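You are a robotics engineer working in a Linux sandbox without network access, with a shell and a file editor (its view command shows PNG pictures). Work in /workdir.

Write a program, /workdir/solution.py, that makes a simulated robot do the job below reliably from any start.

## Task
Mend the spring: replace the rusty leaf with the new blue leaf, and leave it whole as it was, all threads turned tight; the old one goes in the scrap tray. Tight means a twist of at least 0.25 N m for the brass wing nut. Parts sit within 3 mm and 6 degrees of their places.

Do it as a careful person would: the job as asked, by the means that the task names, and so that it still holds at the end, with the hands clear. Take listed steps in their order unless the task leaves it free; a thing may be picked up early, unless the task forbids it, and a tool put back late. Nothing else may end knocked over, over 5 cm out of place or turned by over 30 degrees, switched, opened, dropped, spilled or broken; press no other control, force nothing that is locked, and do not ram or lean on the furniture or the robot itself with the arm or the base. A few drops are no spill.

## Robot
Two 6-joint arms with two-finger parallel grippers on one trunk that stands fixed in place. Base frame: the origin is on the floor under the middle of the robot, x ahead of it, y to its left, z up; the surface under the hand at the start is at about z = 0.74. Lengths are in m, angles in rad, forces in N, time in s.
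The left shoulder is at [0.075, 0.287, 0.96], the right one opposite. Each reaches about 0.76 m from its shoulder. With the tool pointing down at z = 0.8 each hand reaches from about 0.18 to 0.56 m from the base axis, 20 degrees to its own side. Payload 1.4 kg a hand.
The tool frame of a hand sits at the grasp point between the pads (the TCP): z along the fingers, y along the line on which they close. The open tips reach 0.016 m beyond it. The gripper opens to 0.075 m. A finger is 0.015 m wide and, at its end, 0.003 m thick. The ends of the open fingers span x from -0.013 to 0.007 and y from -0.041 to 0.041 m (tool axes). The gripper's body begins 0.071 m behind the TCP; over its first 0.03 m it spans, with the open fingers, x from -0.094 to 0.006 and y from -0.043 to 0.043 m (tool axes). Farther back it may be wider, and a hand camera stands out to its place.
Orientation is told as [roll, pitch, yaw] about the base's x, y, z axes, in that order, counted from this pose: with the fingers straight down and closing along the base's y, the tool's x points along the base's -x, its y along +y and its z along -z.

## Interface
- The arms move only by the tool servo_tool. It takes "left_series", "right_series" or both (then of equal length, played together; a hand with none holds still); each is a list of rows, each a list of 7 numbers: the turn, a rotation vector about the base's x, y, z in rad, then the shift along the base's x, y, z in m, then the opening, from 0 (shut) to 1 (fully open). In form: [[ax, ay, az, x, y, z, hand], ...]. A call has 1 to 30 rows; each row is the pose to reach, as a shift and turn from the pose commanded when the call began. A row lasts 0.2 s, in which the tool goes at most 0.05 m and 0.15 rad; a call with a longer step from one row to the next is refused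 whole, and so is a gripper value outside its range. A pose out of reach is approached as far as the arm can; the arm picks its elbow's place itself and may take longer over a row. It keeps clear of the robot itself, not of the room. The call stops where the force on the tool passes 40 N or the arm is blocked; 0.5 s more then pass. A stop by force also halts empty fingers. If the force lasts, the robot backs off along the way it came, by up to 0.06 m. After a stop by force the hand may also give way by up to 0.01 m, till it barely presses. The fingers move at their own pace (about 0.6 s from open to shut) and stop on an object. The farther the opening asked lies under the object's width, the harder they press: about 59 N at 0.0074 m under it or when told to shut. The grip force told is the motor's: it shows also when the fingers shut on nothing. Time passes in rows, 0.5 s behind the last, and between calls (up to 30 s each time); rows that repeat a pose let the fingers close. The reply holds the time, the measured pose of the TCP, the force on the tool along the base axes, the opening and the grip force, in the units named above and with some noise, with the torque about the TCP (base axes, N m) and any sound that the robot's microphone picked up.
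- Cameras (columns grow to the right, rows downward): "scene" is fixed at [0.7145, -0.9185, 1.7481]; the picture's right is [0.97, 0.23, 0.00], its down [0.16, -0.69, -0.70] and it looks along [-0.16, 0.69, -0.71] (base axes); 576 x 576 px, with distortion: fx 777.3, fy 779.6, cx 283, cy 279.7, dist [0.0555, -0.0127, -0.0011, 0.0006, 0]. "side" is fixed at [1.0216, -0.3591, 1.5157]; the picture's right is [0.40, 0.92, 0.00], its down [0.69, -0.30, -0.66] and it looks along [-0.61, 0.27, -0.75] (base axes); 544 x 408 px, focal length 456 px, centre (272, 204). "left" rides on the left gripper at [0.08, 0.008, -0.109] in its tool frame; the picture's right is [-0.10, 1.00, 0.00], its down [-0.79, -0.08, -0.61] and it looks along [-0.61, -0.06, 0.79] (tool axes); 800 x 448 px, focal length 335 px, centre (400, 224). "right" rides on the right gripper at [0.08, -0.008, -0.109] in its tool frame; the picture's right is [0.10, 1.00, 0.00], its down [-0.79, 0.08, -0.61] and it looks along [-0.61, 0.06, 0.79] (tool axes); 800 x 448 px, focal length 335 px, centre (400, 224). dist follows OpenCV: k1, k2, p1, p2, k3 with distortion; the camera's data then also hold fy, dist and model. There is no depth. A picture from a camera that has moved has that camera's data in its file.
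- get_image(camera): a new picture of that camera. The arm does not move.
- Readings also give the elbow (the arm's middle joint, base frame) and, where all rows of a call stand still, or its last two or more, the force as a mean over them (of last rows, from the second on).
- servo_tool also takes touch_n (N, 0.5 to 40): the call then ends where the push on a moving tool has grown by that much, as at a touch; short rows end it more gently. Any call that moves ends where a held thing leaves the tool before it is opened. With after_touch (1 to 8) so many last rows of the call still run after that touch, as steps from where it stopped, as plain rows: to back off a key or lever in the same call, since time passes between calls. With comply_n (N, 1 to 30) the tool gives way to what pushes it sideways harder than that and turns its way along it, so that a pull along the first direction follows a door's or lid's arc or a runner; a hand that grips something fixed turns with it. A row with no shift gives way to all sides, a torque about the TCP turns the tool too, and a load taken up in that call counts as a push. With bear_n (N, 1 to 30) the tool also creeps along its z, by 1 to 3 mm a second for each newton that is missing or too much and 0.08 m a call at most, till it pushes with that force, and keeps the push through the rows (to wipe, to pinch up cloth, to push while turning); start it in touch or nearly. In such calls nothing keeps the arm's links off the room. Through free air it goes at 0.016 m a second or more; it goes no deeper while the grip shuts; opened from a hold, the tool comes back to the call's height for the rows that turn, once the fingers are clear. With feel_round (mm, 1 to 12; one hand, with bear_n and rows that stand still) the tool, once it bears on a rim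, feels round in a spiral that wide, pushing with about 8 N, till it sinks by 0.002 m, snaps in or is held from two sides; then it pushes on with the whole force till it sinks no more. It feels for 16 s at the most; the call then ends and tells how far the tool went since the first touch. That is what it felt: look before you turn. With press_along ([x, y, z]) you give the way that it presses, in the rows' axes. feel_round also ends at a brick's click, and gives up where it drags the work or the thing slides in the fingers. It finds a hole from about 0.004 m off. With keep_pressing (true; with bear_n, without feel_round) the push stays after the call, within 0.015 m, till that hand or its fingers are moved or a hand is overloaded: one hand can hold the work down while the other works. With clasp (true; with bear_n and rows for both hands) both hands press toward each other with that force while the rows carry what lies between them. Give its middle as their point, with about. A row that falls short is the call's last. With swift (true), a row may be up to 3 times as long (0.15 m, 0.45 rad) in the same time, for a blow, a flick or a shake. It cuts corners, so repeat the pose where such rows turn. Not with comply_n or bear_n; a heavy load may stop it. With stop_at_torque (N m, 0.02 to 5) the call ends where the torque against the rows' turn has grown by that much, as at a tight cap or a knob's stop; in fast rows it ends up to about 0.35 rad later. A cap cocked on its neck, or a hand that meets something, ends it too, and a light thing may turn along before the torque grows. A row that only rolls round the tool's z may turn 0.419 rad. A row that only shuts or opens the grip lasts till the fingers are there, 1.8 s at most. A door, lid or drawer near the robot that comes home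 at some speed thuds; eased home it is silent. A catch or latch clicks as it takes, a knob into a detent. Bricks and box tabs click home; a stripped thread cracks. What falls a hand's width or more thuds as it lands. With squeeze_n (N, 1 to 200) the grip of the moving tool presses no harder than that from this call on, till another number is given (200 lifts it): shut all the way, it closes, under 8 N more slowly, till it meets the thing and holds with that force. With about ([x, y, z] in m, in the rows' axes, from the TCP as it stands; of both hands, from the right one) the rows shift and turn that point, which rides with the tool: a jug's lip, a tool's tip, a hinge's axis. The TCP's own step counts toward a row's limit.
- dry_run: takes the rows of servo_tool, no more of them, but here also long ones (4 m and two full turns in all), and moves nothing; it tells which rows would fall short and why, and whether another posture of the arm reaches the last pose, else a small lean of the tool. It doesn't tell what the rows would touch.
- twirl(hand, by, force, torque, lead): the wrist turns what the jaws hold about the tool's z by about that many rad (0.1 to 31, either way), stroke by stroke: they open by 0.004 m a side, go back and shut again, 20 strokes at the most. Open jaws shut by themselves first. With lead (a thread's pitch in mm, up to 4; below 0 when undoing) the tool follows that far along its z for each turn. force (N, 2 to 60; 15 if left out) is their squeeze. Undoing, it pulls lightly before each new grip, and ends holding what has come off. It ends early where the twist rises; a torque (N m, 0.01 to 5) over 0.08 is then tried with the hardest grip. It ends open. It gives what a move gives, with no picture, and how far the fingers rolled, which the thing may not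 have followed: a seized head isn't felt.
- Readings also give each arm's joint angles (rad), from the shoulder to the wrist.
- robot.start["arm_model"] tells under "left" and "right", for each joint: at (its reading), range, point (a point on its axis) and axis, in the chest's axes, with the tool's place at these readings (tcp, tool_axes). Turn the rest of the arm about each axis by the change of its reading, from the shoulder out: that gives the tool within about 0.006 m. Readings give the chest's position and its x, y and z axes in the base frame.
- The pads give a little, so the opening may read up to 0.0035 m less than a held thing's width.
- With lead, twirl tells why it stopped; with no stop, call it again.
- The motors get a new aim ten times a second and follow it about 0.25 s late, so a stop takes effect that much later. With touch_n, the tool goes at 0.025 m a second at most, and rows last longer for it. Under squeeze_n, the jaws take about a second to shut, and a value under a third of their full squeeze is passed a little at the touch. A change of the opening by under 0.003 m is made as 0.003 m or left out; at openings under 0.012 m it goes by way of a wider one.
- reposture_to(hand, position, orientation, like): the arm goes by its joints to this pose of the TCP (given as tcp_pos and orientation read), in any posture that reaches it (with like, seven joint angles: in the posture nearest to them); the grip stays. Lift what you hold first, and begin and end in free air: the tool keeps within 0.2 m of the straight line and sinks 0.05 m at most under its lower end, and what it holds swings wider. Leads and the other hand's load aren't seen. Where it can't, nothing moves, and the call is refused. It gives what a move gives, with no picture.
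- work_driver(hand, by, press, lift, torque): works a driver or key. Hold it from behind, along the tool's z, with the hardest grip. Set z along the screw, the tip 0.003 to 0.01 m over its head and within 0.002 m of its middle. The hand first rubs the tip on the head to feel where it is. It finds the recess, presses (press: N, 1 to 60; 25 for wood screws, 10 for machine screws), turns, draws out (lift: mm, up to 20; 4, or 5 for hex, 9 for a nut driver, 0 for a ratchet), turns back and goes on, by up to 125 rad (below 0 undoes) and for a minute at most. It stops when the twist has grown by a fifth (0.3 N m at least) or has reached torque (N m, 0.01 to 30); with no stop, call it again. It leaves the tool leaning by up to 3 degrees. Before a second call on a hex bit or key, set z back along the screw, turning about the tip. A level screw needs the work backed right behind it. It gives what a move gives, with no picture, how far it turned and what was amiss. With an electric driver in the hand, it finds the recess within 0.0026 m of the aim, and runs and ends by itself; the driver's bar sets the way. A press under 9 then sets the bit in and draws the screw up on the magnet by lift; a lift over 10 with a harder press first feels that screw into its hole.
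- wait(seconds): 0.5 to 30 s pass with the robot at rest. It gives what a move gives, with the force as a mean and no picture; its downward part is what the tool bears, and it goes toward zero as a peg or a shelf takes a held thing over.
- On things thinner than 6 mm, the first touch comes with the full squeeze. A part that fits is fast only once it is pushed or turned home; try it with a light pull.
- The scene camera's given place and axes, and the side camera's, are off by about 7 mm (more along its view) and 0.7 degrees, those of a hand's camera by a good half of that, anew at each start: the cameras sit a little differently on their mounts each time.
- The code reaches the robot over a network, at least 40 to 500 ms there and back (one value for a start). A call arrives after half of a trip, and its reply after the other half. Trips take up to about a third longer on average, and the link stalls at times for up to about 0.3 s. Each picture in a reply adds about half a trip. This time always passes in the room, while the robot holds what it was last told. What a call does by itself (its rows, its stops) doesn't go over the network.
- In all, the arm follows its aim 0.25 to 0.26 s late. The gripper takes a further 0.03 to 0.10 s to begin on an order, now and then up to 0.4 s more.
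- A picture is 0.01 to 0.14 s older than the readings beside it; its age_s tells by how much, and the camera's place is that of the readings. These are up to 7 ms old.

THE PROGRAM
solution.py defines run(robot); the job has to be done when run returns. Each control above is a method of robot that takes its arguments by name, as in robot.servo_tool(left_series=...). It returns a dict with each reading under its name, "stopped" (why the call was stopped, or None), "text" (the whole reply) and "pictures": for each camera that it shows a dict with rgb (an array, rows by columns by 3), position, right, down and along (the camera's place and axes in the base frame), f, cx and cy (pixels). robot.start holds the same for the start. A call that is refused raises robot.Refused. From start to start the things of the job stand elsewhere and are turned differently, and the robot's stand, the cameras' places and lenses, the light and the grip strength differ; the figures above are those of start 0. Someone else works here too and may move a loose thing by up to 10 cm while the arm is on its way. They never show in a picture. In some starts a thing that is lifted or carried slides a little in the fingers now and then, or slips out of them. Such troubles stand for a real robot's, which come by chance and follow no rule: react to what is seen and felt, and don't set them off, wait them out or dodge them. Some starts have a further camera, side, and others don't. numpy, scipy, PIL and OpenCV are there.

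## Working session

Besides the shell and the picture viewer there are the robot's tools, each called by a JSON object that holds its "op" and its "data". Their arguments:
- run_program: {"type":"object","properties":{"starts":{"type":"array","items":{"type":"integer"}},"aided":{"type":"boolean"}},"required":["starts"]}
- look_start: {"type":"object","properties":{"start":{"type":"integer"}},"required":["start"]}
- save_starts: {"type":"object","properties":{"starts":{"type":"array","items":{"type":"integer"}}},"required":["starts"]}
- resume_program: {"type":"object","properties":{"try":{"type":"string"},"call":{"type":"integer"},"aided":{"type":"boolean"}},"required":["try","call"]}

Start 0 reads:
time: 0.0
left_tcp_pos: [0.2551, 0.0966, 1.0121]
left_orientation: [-0.016, -0.002, -0.004]
left_force: [0.0, 0.1, -0.8]
left_moment: [0.02, -0.01, 0.02]
left_grip_width: 0.075
left_grasp_force: 0.2
left_joint angles: [0.7, 0.155, 0.0, 1.527, 1.445, 1.56, 0.696]
left_elbow: [0.1071, 0.261, 1.2211]
right_tcp_pos: [0.3016, -0.1368, 1.0121]
right_orientation: [-0.003, 0.012, 0.004]
right_force: [0.0, -0.6, -0.4]
right_moment: [-0.03, 0.01, 0.01]
right_grip_width: 0.075
right_grasp_force: 0.0
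right_joint angles: [0.517, 0.237, 0.0, 1.433, 1.484, 1.567, 0.513]
right_elbow: [0.1321, -0.259, 1.2171]
chest position: [0.0002, 0.0001, 0.96]
chest axes: [[1.0, 0.0004, 0.0], [-0.0004, 1.0, 0.0], [0.0, 0.0, 1.0]]
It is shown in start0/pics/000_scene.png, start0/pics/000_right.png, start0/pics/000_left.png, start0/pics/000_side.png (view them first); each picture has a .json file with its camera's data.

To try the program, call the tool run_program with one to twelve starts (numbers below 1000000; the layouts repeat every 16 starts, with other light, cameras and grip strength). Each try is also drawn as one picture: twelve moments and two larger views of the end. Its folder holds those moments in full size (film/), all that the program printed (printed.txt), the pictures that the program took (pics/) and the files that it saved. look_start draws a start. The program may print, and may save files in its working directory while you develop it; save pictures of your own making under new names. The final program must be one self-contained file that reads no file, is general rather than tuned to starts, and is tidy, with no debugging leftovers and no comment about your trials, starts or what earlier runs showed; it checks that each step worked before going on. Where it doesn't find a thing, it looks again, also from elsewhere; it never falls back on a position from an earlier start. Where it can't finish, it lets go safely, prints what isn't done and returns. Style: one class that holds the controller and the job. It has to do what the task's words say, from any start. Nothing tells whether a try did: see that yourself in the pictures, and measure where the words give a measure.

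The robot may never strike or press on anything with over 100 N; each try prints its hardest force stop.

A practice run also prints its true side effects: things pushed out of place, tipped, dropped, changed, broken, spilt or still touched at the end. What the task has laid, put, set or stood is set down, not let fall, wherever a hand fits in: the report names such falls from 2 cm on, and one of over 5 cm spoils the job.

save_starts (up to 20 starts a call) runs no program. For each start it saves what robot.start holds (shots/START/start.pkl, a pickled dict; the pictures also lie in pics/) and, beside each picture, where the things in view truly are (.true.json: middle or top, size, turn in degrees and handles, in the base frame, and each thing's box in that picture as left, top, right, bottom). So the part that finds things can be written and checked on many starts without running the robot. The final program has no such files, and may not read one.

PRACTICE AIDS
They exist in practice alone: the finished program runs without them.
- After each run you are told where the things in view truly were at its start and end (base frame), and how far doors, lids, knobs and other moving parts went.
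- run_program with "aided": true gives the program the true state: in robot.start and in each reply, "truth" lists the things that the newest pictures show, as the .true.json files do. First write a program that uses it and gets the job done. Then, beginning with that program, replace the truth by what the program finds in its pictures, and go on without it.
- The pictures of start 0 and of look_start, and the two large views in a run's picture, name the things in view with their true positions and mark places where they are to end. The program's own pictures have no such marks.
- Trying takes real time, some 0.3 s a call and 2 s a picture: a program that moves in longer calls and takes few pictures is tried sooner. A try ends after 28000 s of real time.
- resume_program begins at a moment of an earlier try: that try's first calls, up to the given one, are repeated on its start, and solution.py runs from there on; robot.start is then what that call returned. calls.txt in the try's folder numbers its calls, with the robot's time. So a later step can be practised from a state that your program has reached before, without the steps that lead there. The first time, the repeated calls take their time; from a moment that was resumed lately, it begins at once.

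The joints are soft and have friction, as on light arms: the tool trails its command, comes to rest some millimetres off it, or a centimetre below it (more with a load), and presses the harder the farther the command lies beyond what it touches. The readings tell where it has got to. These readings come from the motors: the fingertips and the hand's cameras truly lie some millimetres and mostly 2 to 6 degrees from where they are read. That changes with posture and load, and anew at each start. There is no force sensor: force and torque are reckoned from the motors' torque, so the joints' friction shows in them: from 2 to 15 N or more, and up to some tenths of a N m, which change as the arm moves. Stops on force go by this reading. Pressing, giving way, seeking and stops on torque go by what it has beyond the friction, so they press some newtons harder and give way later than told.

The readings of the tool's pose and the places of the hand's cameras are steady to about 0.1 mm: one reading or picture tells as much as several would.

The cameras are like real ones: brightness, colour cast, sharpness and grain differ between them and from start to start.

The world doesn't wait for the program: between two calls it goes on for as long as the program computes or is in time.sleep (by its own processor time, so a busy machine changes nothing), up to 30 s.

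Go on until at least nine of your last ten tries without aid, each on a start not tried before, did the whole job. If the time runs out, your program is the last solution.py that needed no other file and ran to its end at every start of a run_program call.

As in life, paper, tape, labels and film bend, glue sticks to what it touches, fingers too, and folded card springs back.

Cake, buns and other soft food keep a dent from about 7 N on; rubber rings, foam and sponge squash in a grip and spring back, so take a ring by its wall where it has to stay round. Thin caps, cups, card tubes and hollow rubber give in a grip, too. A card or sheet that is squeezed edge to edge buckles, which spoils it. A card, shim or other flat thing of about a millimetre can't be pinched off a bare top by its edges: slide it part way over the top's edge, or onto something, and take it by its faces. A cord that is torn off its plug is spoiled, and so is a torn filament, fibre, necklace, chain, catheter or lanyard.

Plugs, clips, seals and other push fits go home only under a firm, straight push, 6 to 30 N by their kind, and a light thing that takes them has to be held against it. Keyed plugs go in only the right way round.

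```bash
cd /workdir; ls -laR . | head -60; for f in start0/pics/*.json; do echo $f; cat $f; echo; done; nproc; free -g; python3 -c "import sys, numpy, scipy, cv2, PIL; print(sys.version, numpy.__version__, scipy.__version__, cv2.__version__, PIL.__version__)"
```

```text
.:
total 16
drwxr-xr-x  4 agent agent 4096 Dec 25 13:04 .
drwxr-xr-x 22 root  root  4096 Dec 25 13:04 ..
drwxr-xr-x  2 agent agent 4096 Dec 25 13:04 pics
drwxr-xr-x  3 agent agent 4096 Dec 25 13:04 start0

./pics:
total 8
drwxr-xr-x 2 agent agent 4096 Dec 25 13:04 .
drwxr-xr-x 4 agent agent 4096 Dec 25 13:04 ..

./start0:
total 12
drwxr-xr-x 3 agent agent 4096 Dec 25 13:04 .
drwxr-xr-x 4 agent agent 4096 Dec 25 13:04 ..
drwxr-xr-x 2 agent agent 4096 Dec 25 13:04 pics

./start0/pics:
total 2040
drwxr-xr-x 2 agent agent   4096 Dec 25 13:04 .
drwxr-xr-x 3 agent agent   4096 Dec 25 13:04 ..
-rw-r--r-- 1 agent agent    200 Jan  1  1970 000_left.json
-rw-r--r-- 1 agent agent 599569 Jan  1  1970 000_left.png
-rw-r--r-- 1 agent agent    199 Jan  1  1970 000_right.json
-rw-r--r-- 1 agent agent 596839 Jan  1  1970 000_right.png
-rw-r--r-- 1 agent agent    275 Jan  1  1970 000_scene.json
-rw-r--r-- 1 agent agent 483402 Jan  1  1970 000_scene.png
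-rw-r--r-- 1 agent agent    195 Jan  1  1970 000_side.json
-rw-r--r-- 1 agent agent 372809 Jan  1  1970 000_side.png
start0/pics/000_left.json
{"position": [0.1751, 0.1062, 1.1215], "right": [0.1002, 0.9948, -0.0158], "down": [0.7853, -0.0693, 0.6152], "along": [0.6109, -0.0741, -0.7882], "f": 335.0, "cx": 400.0, "cy": 224.0, "age_s": 0.039}
start0/pics/000_right.json
{"position": [0.2233, -0.1442, 1.123], "right": [-0.1016, 0.9948, -0.0017], "down": [0.7942, 0.0821, 0.6021], "along": [0.5991, 0.0599, -0.7984], "f": 335.0, "cx": 400.0, "cy": 224.0, "age_s": 0.021}
start0/pics/000_scene.json
{"position": [0.7145, -0.9185, 1.7481], "right": [0.9735, 0.2287, 0.0], "down": [0.1624, -0.6914, -0.704], "along": [-0.161, 0.6854, -0.7102], "f": 777.3, "cx": 283.0, "cy": 279.7, "fy": 779.6, "dist": [0.0555, -0.0127, -0.0011, 0.0006, 0], "model": "radial", "age_s": 0.033}
start0/pics/000_side.json
{"position": [1.0216, -0.3591, 1.5157], "right": [0.402, 0.9157, 0.0], "down": [0.6856, -0.301, -0.6629], "along": [-0.607, 0.2665, -0.7487], "f": 455.8, "cx": 272.0, "cy": 204.0, "age_s": 0.029}
2
               total        used        free      shared  buff/cache   available
Mem:               3           0           3           0           0           3
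Swap:              0           0           0
3.13.15 (main, Aug  5 2026, 12:25:43) [GCC 15.3.0] 2.3.5 1.16.1 4.12.0 12.3.0
```

View /workdir/start0/pics/000_scene.png

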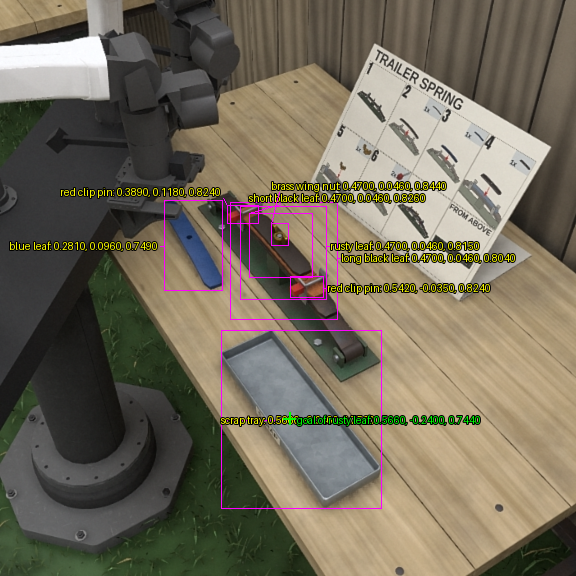

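View /workdir/start0/pics/000_right.png

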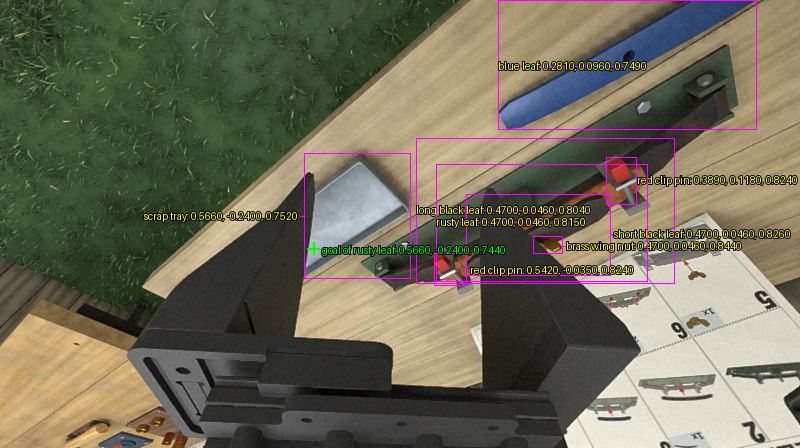

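View /workdir/start0/pics/000_left.png

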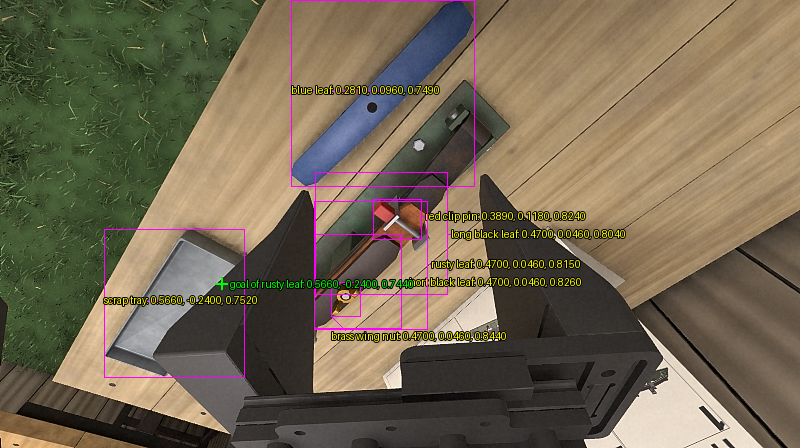

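View /workdir/start0/pics/000_side.png

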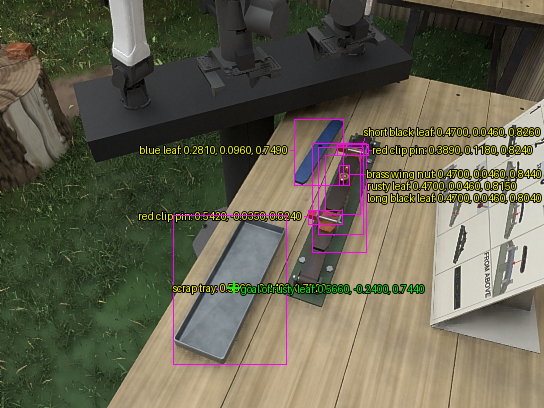

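{"op": "save_starts", "data": {"starts": [0,1,2,3,4,5,6,7,8,9,10,11,12,13,14,15]}}

```text
shots/0: start.pkl, pics/000_scene.true.json, pics/000_right.true.json, pics/000_left.true.json, pics/000_side.true.json
shots/1: start.pkl, pics/000_scene.true.json, pics/000_right.true.json, pics/000_left.true.json, pics/000_side.true.json
shots/2: start.pkl, pics/000_scene.true.json, pics/000_right.true.json, pics/000_left.true.json, pics/000_side.true.json
shots/3: start.pkl, pics/000_scene.true.json, pics/000_right.true.json, pics/000_left.true.json, pics/000_side.true.json
shots/4: start.pkl, pics/000_scene.true.json, pics/000_right.true.json, pics/000_left.true.json, pics/000_side.true.json
shots/5: start.pkl, pics/000_scene.true.json, pics/000_right.true.json, pics/000_left.true.json, pics/000_side.true.json
shots/6: start.pkl, pics/000_scene.true.json, pics/000_right.true.json, pics/000_left.true.json, pics/000_side.true.json
shots/7: start.pkl, pics/000_scene.true.json, pics/000_right.true.json, pics/000_left.true.json, pics/000_side.true.json
shots/8: start.pkl, pics/000_scene.true.json, pics/000_right.true.json, pics/000_left.true.json, pics/000_side.true.json
shots/9: start.pkl, pics/000_scene.true.json, pics/000_right.true.json, pics/000_left.true.json, pics/000_side.true.json
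shots/10: start.pkl, pics/000_scene.true.json, pics/000_right.true.json, pics/000_left.true.json, pics/000_side.true.json
shots/11: start.pkl, pics/000_scene.true.json, pics/000_right.true.json, pics/000_left.true.json, pics/000_side.true.json
shots/12: start.pkl, pics/000_scene.true.json, pics/000_right.true.json, pics/000_left.true.json, pics/000_side.true.json
shots/13: start.pkl, pics/000_scene.true.json, pics/000_right.true.json, pics/000_left.true.json, pics/000_side.true.json
shots/14: start.pkl, pics/000_scene.true.json, pics/000_right.true.json, pics/000_left.true.json, pics/000_side.true.json
shots/15: start.pkl, pics/000_scene.true.json, pics/000_right.true.json, pics/000_left.true.json, pics/000_side.true.json
```

```bash
cd /workdir; ls shots/0 shots/0/pics; cat shots/0/pics/000_scene.true.json; echo; python3 -c "
import pickle
s=pickle.load(open('shots/0/start.pkl','rb'))
for k,v in s.items():
    if k=='pictures':
        for c,p in v.items(): print(c,{a:(b if a!='rgb' else b.shape) for a,b in p.items()})
    else: print(k,':',v)
"
```

```text
shots/0:
pics
start.pkl

shots/0/pics:
000_left.json
000_left.png
000_left.true.json
000_right.json
000_right.png
000_right.true.json
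000_scene.json
000_scene.png
000_scene.true.json
000_side.json
000_side.png
000_side.true.json
{"time_s": 0.0, "things": [{"name": "long black leaf", "centre": [0.47, 0.046, 0.804], "size": [0.33, 0.035, 0.025], "yaw": -45.0, "tilt": 0, "foot_top_z": [0.791, 0.816], "box": [230, 202, 337, 319]}, {"name": "blue leaf", "centre": [0.281, 0.096, 0.749], "size": [0.26, 0.035, 0.017], "yaw": -50.0, "tilt": 0, "foot_top_z": [0.74, 0.757], "box": [164, 200, 222, 290]}, {"name": "short black leaf", "centre": [0.47, 0.046, 0.826], "size": [0.17, 0.035, 0.011], "yaw": -45.0, "tilt": 0, "foot_top_z": [0.821, 0.832], "box": [249, 213, 312, 277]}, {"name": "red clip pin", "centre": [0.389, 0.118, 0.824], "size": [0.014, 0.014, 0.07], "yaw": -45.0, "tilt": 92, "foot_top_z": [0.816, 0.832], "box": [227, 205, 258, 223]}, {"name": "red clip pin", "centre": [0.542, -0.035, 0.824], "size": [0.014, 0.014, 0.07], "yaw": -45.0, "tilt": 92, "foot_top_z": [0.816, 0.832], "box": [290, 276, 323, 297]}, {"name": "brass wing nut", "centre": [0.47, 0.046, 0.844], "size": [0.049, 0.021, 0.025], "yaw": -45.0, "tilt": 0, "foot_top_z": [0.832, 0.857], "box": [271, 223, 288, 245]}, {"name": "rusty leaf", "centre": [0.47, 0.046, 0.815], "size": [0.26, 0.035, 0.017], "yaw": -45.0, "tilt": 0, "foot_top_z": [0.807, 0.824], "box": [240, 206, 326, 299]}, {"name": "scrap", "top": [0.566, -0.24, 0.744], "size": [0.304, 0.094], "yaw": -45.0}, {"name": "scrap tray", "centre": [0.566, -0.24, 0.752], "size": [0.31, 0.1, 0.025], "yaw": -45.0, "tilt": 0, "foot_top_z": [0.74, 0.765], "box": [221, 330, 381, 508]}]}
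stopped : None
text : time: 0.0
left_tcp_pos: [0.2551, 0.0966, 1.0121]
left_orientation: [-0.016, -0.002, -0.004]
left_force: [0.0, 0.1, -0.8]
left_moment: [0.02, -0.01, 0.02]
left_grip_width: 0.075
left_grasp_force: 0.2
left_joint angles: [0.7, 0.155, 0.0, 1.527, 1.445, 1.56, 0.696]
left_elbow: [0.1071, 0.261, 1.2211]
right_tcp_pos: [0.3016, -0.1368, 1.0121]
right_orientation: [-0.003, 0.012, 0.004]
right_force: [0.0, -0.6, -0.4]
right_moment: [-0.03, 0.01, 0.01]
right_grip_width: 0.075
right_grasp_force: 0.0
right_joint angles: [0.517, 0.237, 0.0, 1.433, 1.484, 1.567, 0.513]
right_elbow: [0.1321, -0.259, 1.2171]
chest position: [0.0002, 0.0001, 0.96]
chest axes: [[1.0, 0.0004, 0.0], [-0.0004, 1.0, 0.0], [0.0, 0.0, 1.0]]
time : 0.0
left_tcp_pos : [0.2551, 0.0966, 1.0121]
left_orientation : [-0.016, -0.002, -0.004]
left_force : [0.0, 0.1, -0.8]
left_moment : [0.02, -0.01, 0.02]
left_grip_width : 0.075
left_grasp_force : 0.2
left_joint angles : [0.7, 0.155, 0.0, 1.527, 1.445, 1.56, 0.696]
left_elbow : [0.1071, 0.261, 1.2211]
right_tcp_pos : [0.3016, -0.1368, 1.0121]
right_orientation : [-0.003, 0.012, 0.004]
right_force : [0.0, -0.6, -0.4]
right_moment : [-0.03, 0.01, 0.01]
right_grip_width : 0.075
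right_grasp_force : 0.0
right_joint angles : [0.517, 0.237, 0.0, 1.433, 1.484, 1.567, 0.513]
right_elbow : [0.1321, -0.259, 1.2171]
chest position : [0.0002, 0.0001, 0.96]
chest axes : [[1.0, 0.0004, 0.0], [-0.0004, 1.0, 0.0], [0.0, 0.0, 1.0]]
scene {'position': array([ 0.7145, -0.9185,  1.7481]), 'right': array([0.9735, 0.2287, 0.    ]), 'down': array([ 0.1624, -0.6914, -0.704 ]), 'along': array([-0.161 ,  0.6854, -0.7102]), 'f': 777.3, 'cx': 283.0, 'cy': 279.7, 'fy': 779.6, 'dist': array([ 0.0555, -0.0127, -0.0011,  0.0006,  0.    ]), 'model': 'radial', 'age_s': 0.033, 'rgb': (576, 576, 3)}
right {'position': array([ 0.2233, -0.1442,  1.123 ]), 'right': array([-0.1016,  0.9948, -0.0017]), 'down': array([0.7942, 0.0821, 0.6021]), 'along': array([ 0.5991,  0.0599, -0.7984]), 'f': 335.0, 'cx': 400.0, 'cy': 224.0, 'age_s': 0.021, 'rgb': (448, 800, 3)}
left {'position': array([0.1751, 0.1062, 1.1215]), 'right': array([ 0.1002,  0.9948, -0.0158]), 'down': array([ 0.7853, -0.0693,  0.6152]), 'along': array([ 0.6109, -0.0741, -0.7882]), 'f': 335.0, 'cx': 400.0, 'cy': 224.0, 'age_s': 0.039, 'rgb': (448, 800, 3)}
side {'position': array([ 1.0216, -0.3591,  1.5157]), 'right': array([0.402 , 0.9157, 0.    ]), 'down': array([ 0.6856, -0.301 , -0.6629]), 'along': array([-0.607 ,  0.2665, -0.7487]), 'f': 455.8, 'cx': 272.0, 'cy': 204.0, 'age_s': 0.029, 'rgb': (408, 544, 3)}
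arm_model : {'left': {'at': [0.6997, 0.15621, 0.0, 1.52804, 1.44566, 1.55963, 0.69656], 'range': [[-2.58309, 3.01942], [-1.53589, 2.05949], [0.0, 0.0], [0.03491, 3.05433], [-1.53589, 1.53589], [0.03491, 3.10669], [-2.05949, 2.05949]], 'point': [[0.06, 0.3, -0.0409], [0.0753, 0.2871, 0.0], [0.0753, 0.2871, 0.0], [0.1067, 0.2607, 0.2608], [0.2981, 0.0995, 0.2927], [0.329, 0.0736, 0.2192], [0.2989, 0.0984, 0.1834]], 'axis': [[0.0, 0.0, -1.0], [0.6439, 0.7651, 0.0], [0.0, 0.0, 0.0], [0.6439, 0.7651, 0.0], [0.6439, 0.7651, 0.0], [0.765, -0.6439, 0.0118], [-0.0019, 0.0161, 0.9999]], 'slides': [False, False, False, False, False, False, False], 'tcp': [0.2551, 0.0965, 0.0523], 'tool_axes': [[-1.0, 0.0032, -0.0019], [0.0032, 0.9999, -0.0161], [0.0019, -0.0161, -0.9999]]}, 'right': {'at': [0.51714, 0.23789, 0.0, 1.43292, 1.48353, 1.56696, 0.5133], 'range': [[-2.58309, 3.01942], [-1.53589, 2.05949], [0.0, 0.0], [0.03491, 3.05433], [-1.53589, 1.53589], [0.03491, 3.10669], [-2.05949, 2.05949]], 'point': [[0.06, -0.3, -0.0409], [0.0774, -0.2901, 0.0], [0.0774, -0.2901, 0.0], [0.1315, -0.2593, 0.2566], [0.3486, -0.1359, 0.2918], [0.3821, -0.1168, 0.2173], [0.3473, -0.1365, 0.1825]], 'axis': [[0.0, 0.0, 1.0], [-0.4943, 0.8693, 0.0], [0.0, 0.0, 0.0], [-0.4943, 0.8693, 0.0], [-0.4943, 0.8693, 0.0], [-0.8692, -0.4943, 0.0128], [-0.013, -0.003, -0.9999]], 'slides': [False, False, False, False, False, False, False], 'tcp': [0.3016, -0.137, 0.0521], 'tool_axes': [[-0.9999, -0.0037, 0.013], [-0.0038, 1.0, -0.003], [-0.013, -0.003, -0.9999]]}}
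```

```bash
cd /workdir; mkdir -p view; python3 -c "
import pickle,cv2,numpy as np
ims=[]
for i in range(16):
    s=pickle.load(open(f'shots/{i}/start.pkl','rb'))
    im=s['pictures']['scene']['rgb'][:,:,::-1].copy()
    print(i,im.shape,list(s['pictures']), s['pictures']['scene']['position'], s['pictures']['scene']['f'])
    im=cv2.resize(im,(int(im.shape[1]*500/im.shape[0]),500))
    c=np.zeros((500,700,3),np.uint8); c[:,:min(700,im.shape[1])]=im[:,:700]
    cv2.putText(c,str(i),(10,30),0,1,(0,255,255),2)
    ims.append(c)
for k in range(4):
    cv2.imwrite(f'view/scenes{k}.png',np.vstack([np.hstack(ims[4*k:4*k+2]),np.hstack(ims[4*k+2:4*k+4])]))
"
```

```text
0 (576, 576, 3) ['scene', 'right', 'left', 'side'] [ 0.7145 -0.9185  1.7481] 777.3
1 (576, 576, 3) ['scene', 'right', 'left', 'side'] [ 1.3224 -0.1621  1.7484] 777.3
2 (576, 576, 3) ['scene', 'right', 'left', 'side'] [ 0.5784 -1.803   1.9535] 777.3
3 (576, 576, 3) ['scene', 'right', 'left', 'side'] [-0.1404  0.8039  1.3901] 561.8
4 (576, 576, 3) ['scene', 'right', 'left', 'side'] [ 0.8436 -0.6383  1.7767] 777.3
5 (576, 576, 3) ['scene', 'right', 'left', 'side'] [ 0.5597 -1.1458  2.013 ] 777.3
6 (576, 576, 3) ['scene', 'right', 'left', 'side'] [ 0.3269 -0.8494  1.3896] 777.3
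7 (576, 576, 3) ['scene', 'right', 'left', 'side'] [ 0.3648 -0.9395  1.6941] 777.3
8 (576, 576, 3) ['scene', 'right', 'left', 'side'] [ 0.73   -0.919   2.1592] 777.3
9 (576, 576, 3) ['scene', 'right', 'left', 'side'] [ 0.7162 -0.4297  1.6586] 638.1
10 (576, 576, 3) ['scene', 'right', 'left', 'side'] [ 0.5635 -0.5515  1.7212] 685.3
11 (576, 576, 3) ['scene', 'right', 'left', 'side'] [ 0.0579 -0.7228  1.8168] 777.3
12 (576, 576, 3) ['scene', 'right', 'left', 'side'] [ 0.3568 -0.5947  1.5145] 722.4
13 (576, 576, 3) ['scene', 'right', 'left', 'side'] [ 1.1318 -0.8378  1.6129] 777.3
14 (576, 576, 3) ['scene', 'right', 'left', 'side'] [ 0.5823 -0.7205  1.473 ] 640.0
15 (576, 576, 3) ['scene', 'right', 'left', 'side'] [ 0.6975 -0.6446  1.5979] 643.4
```

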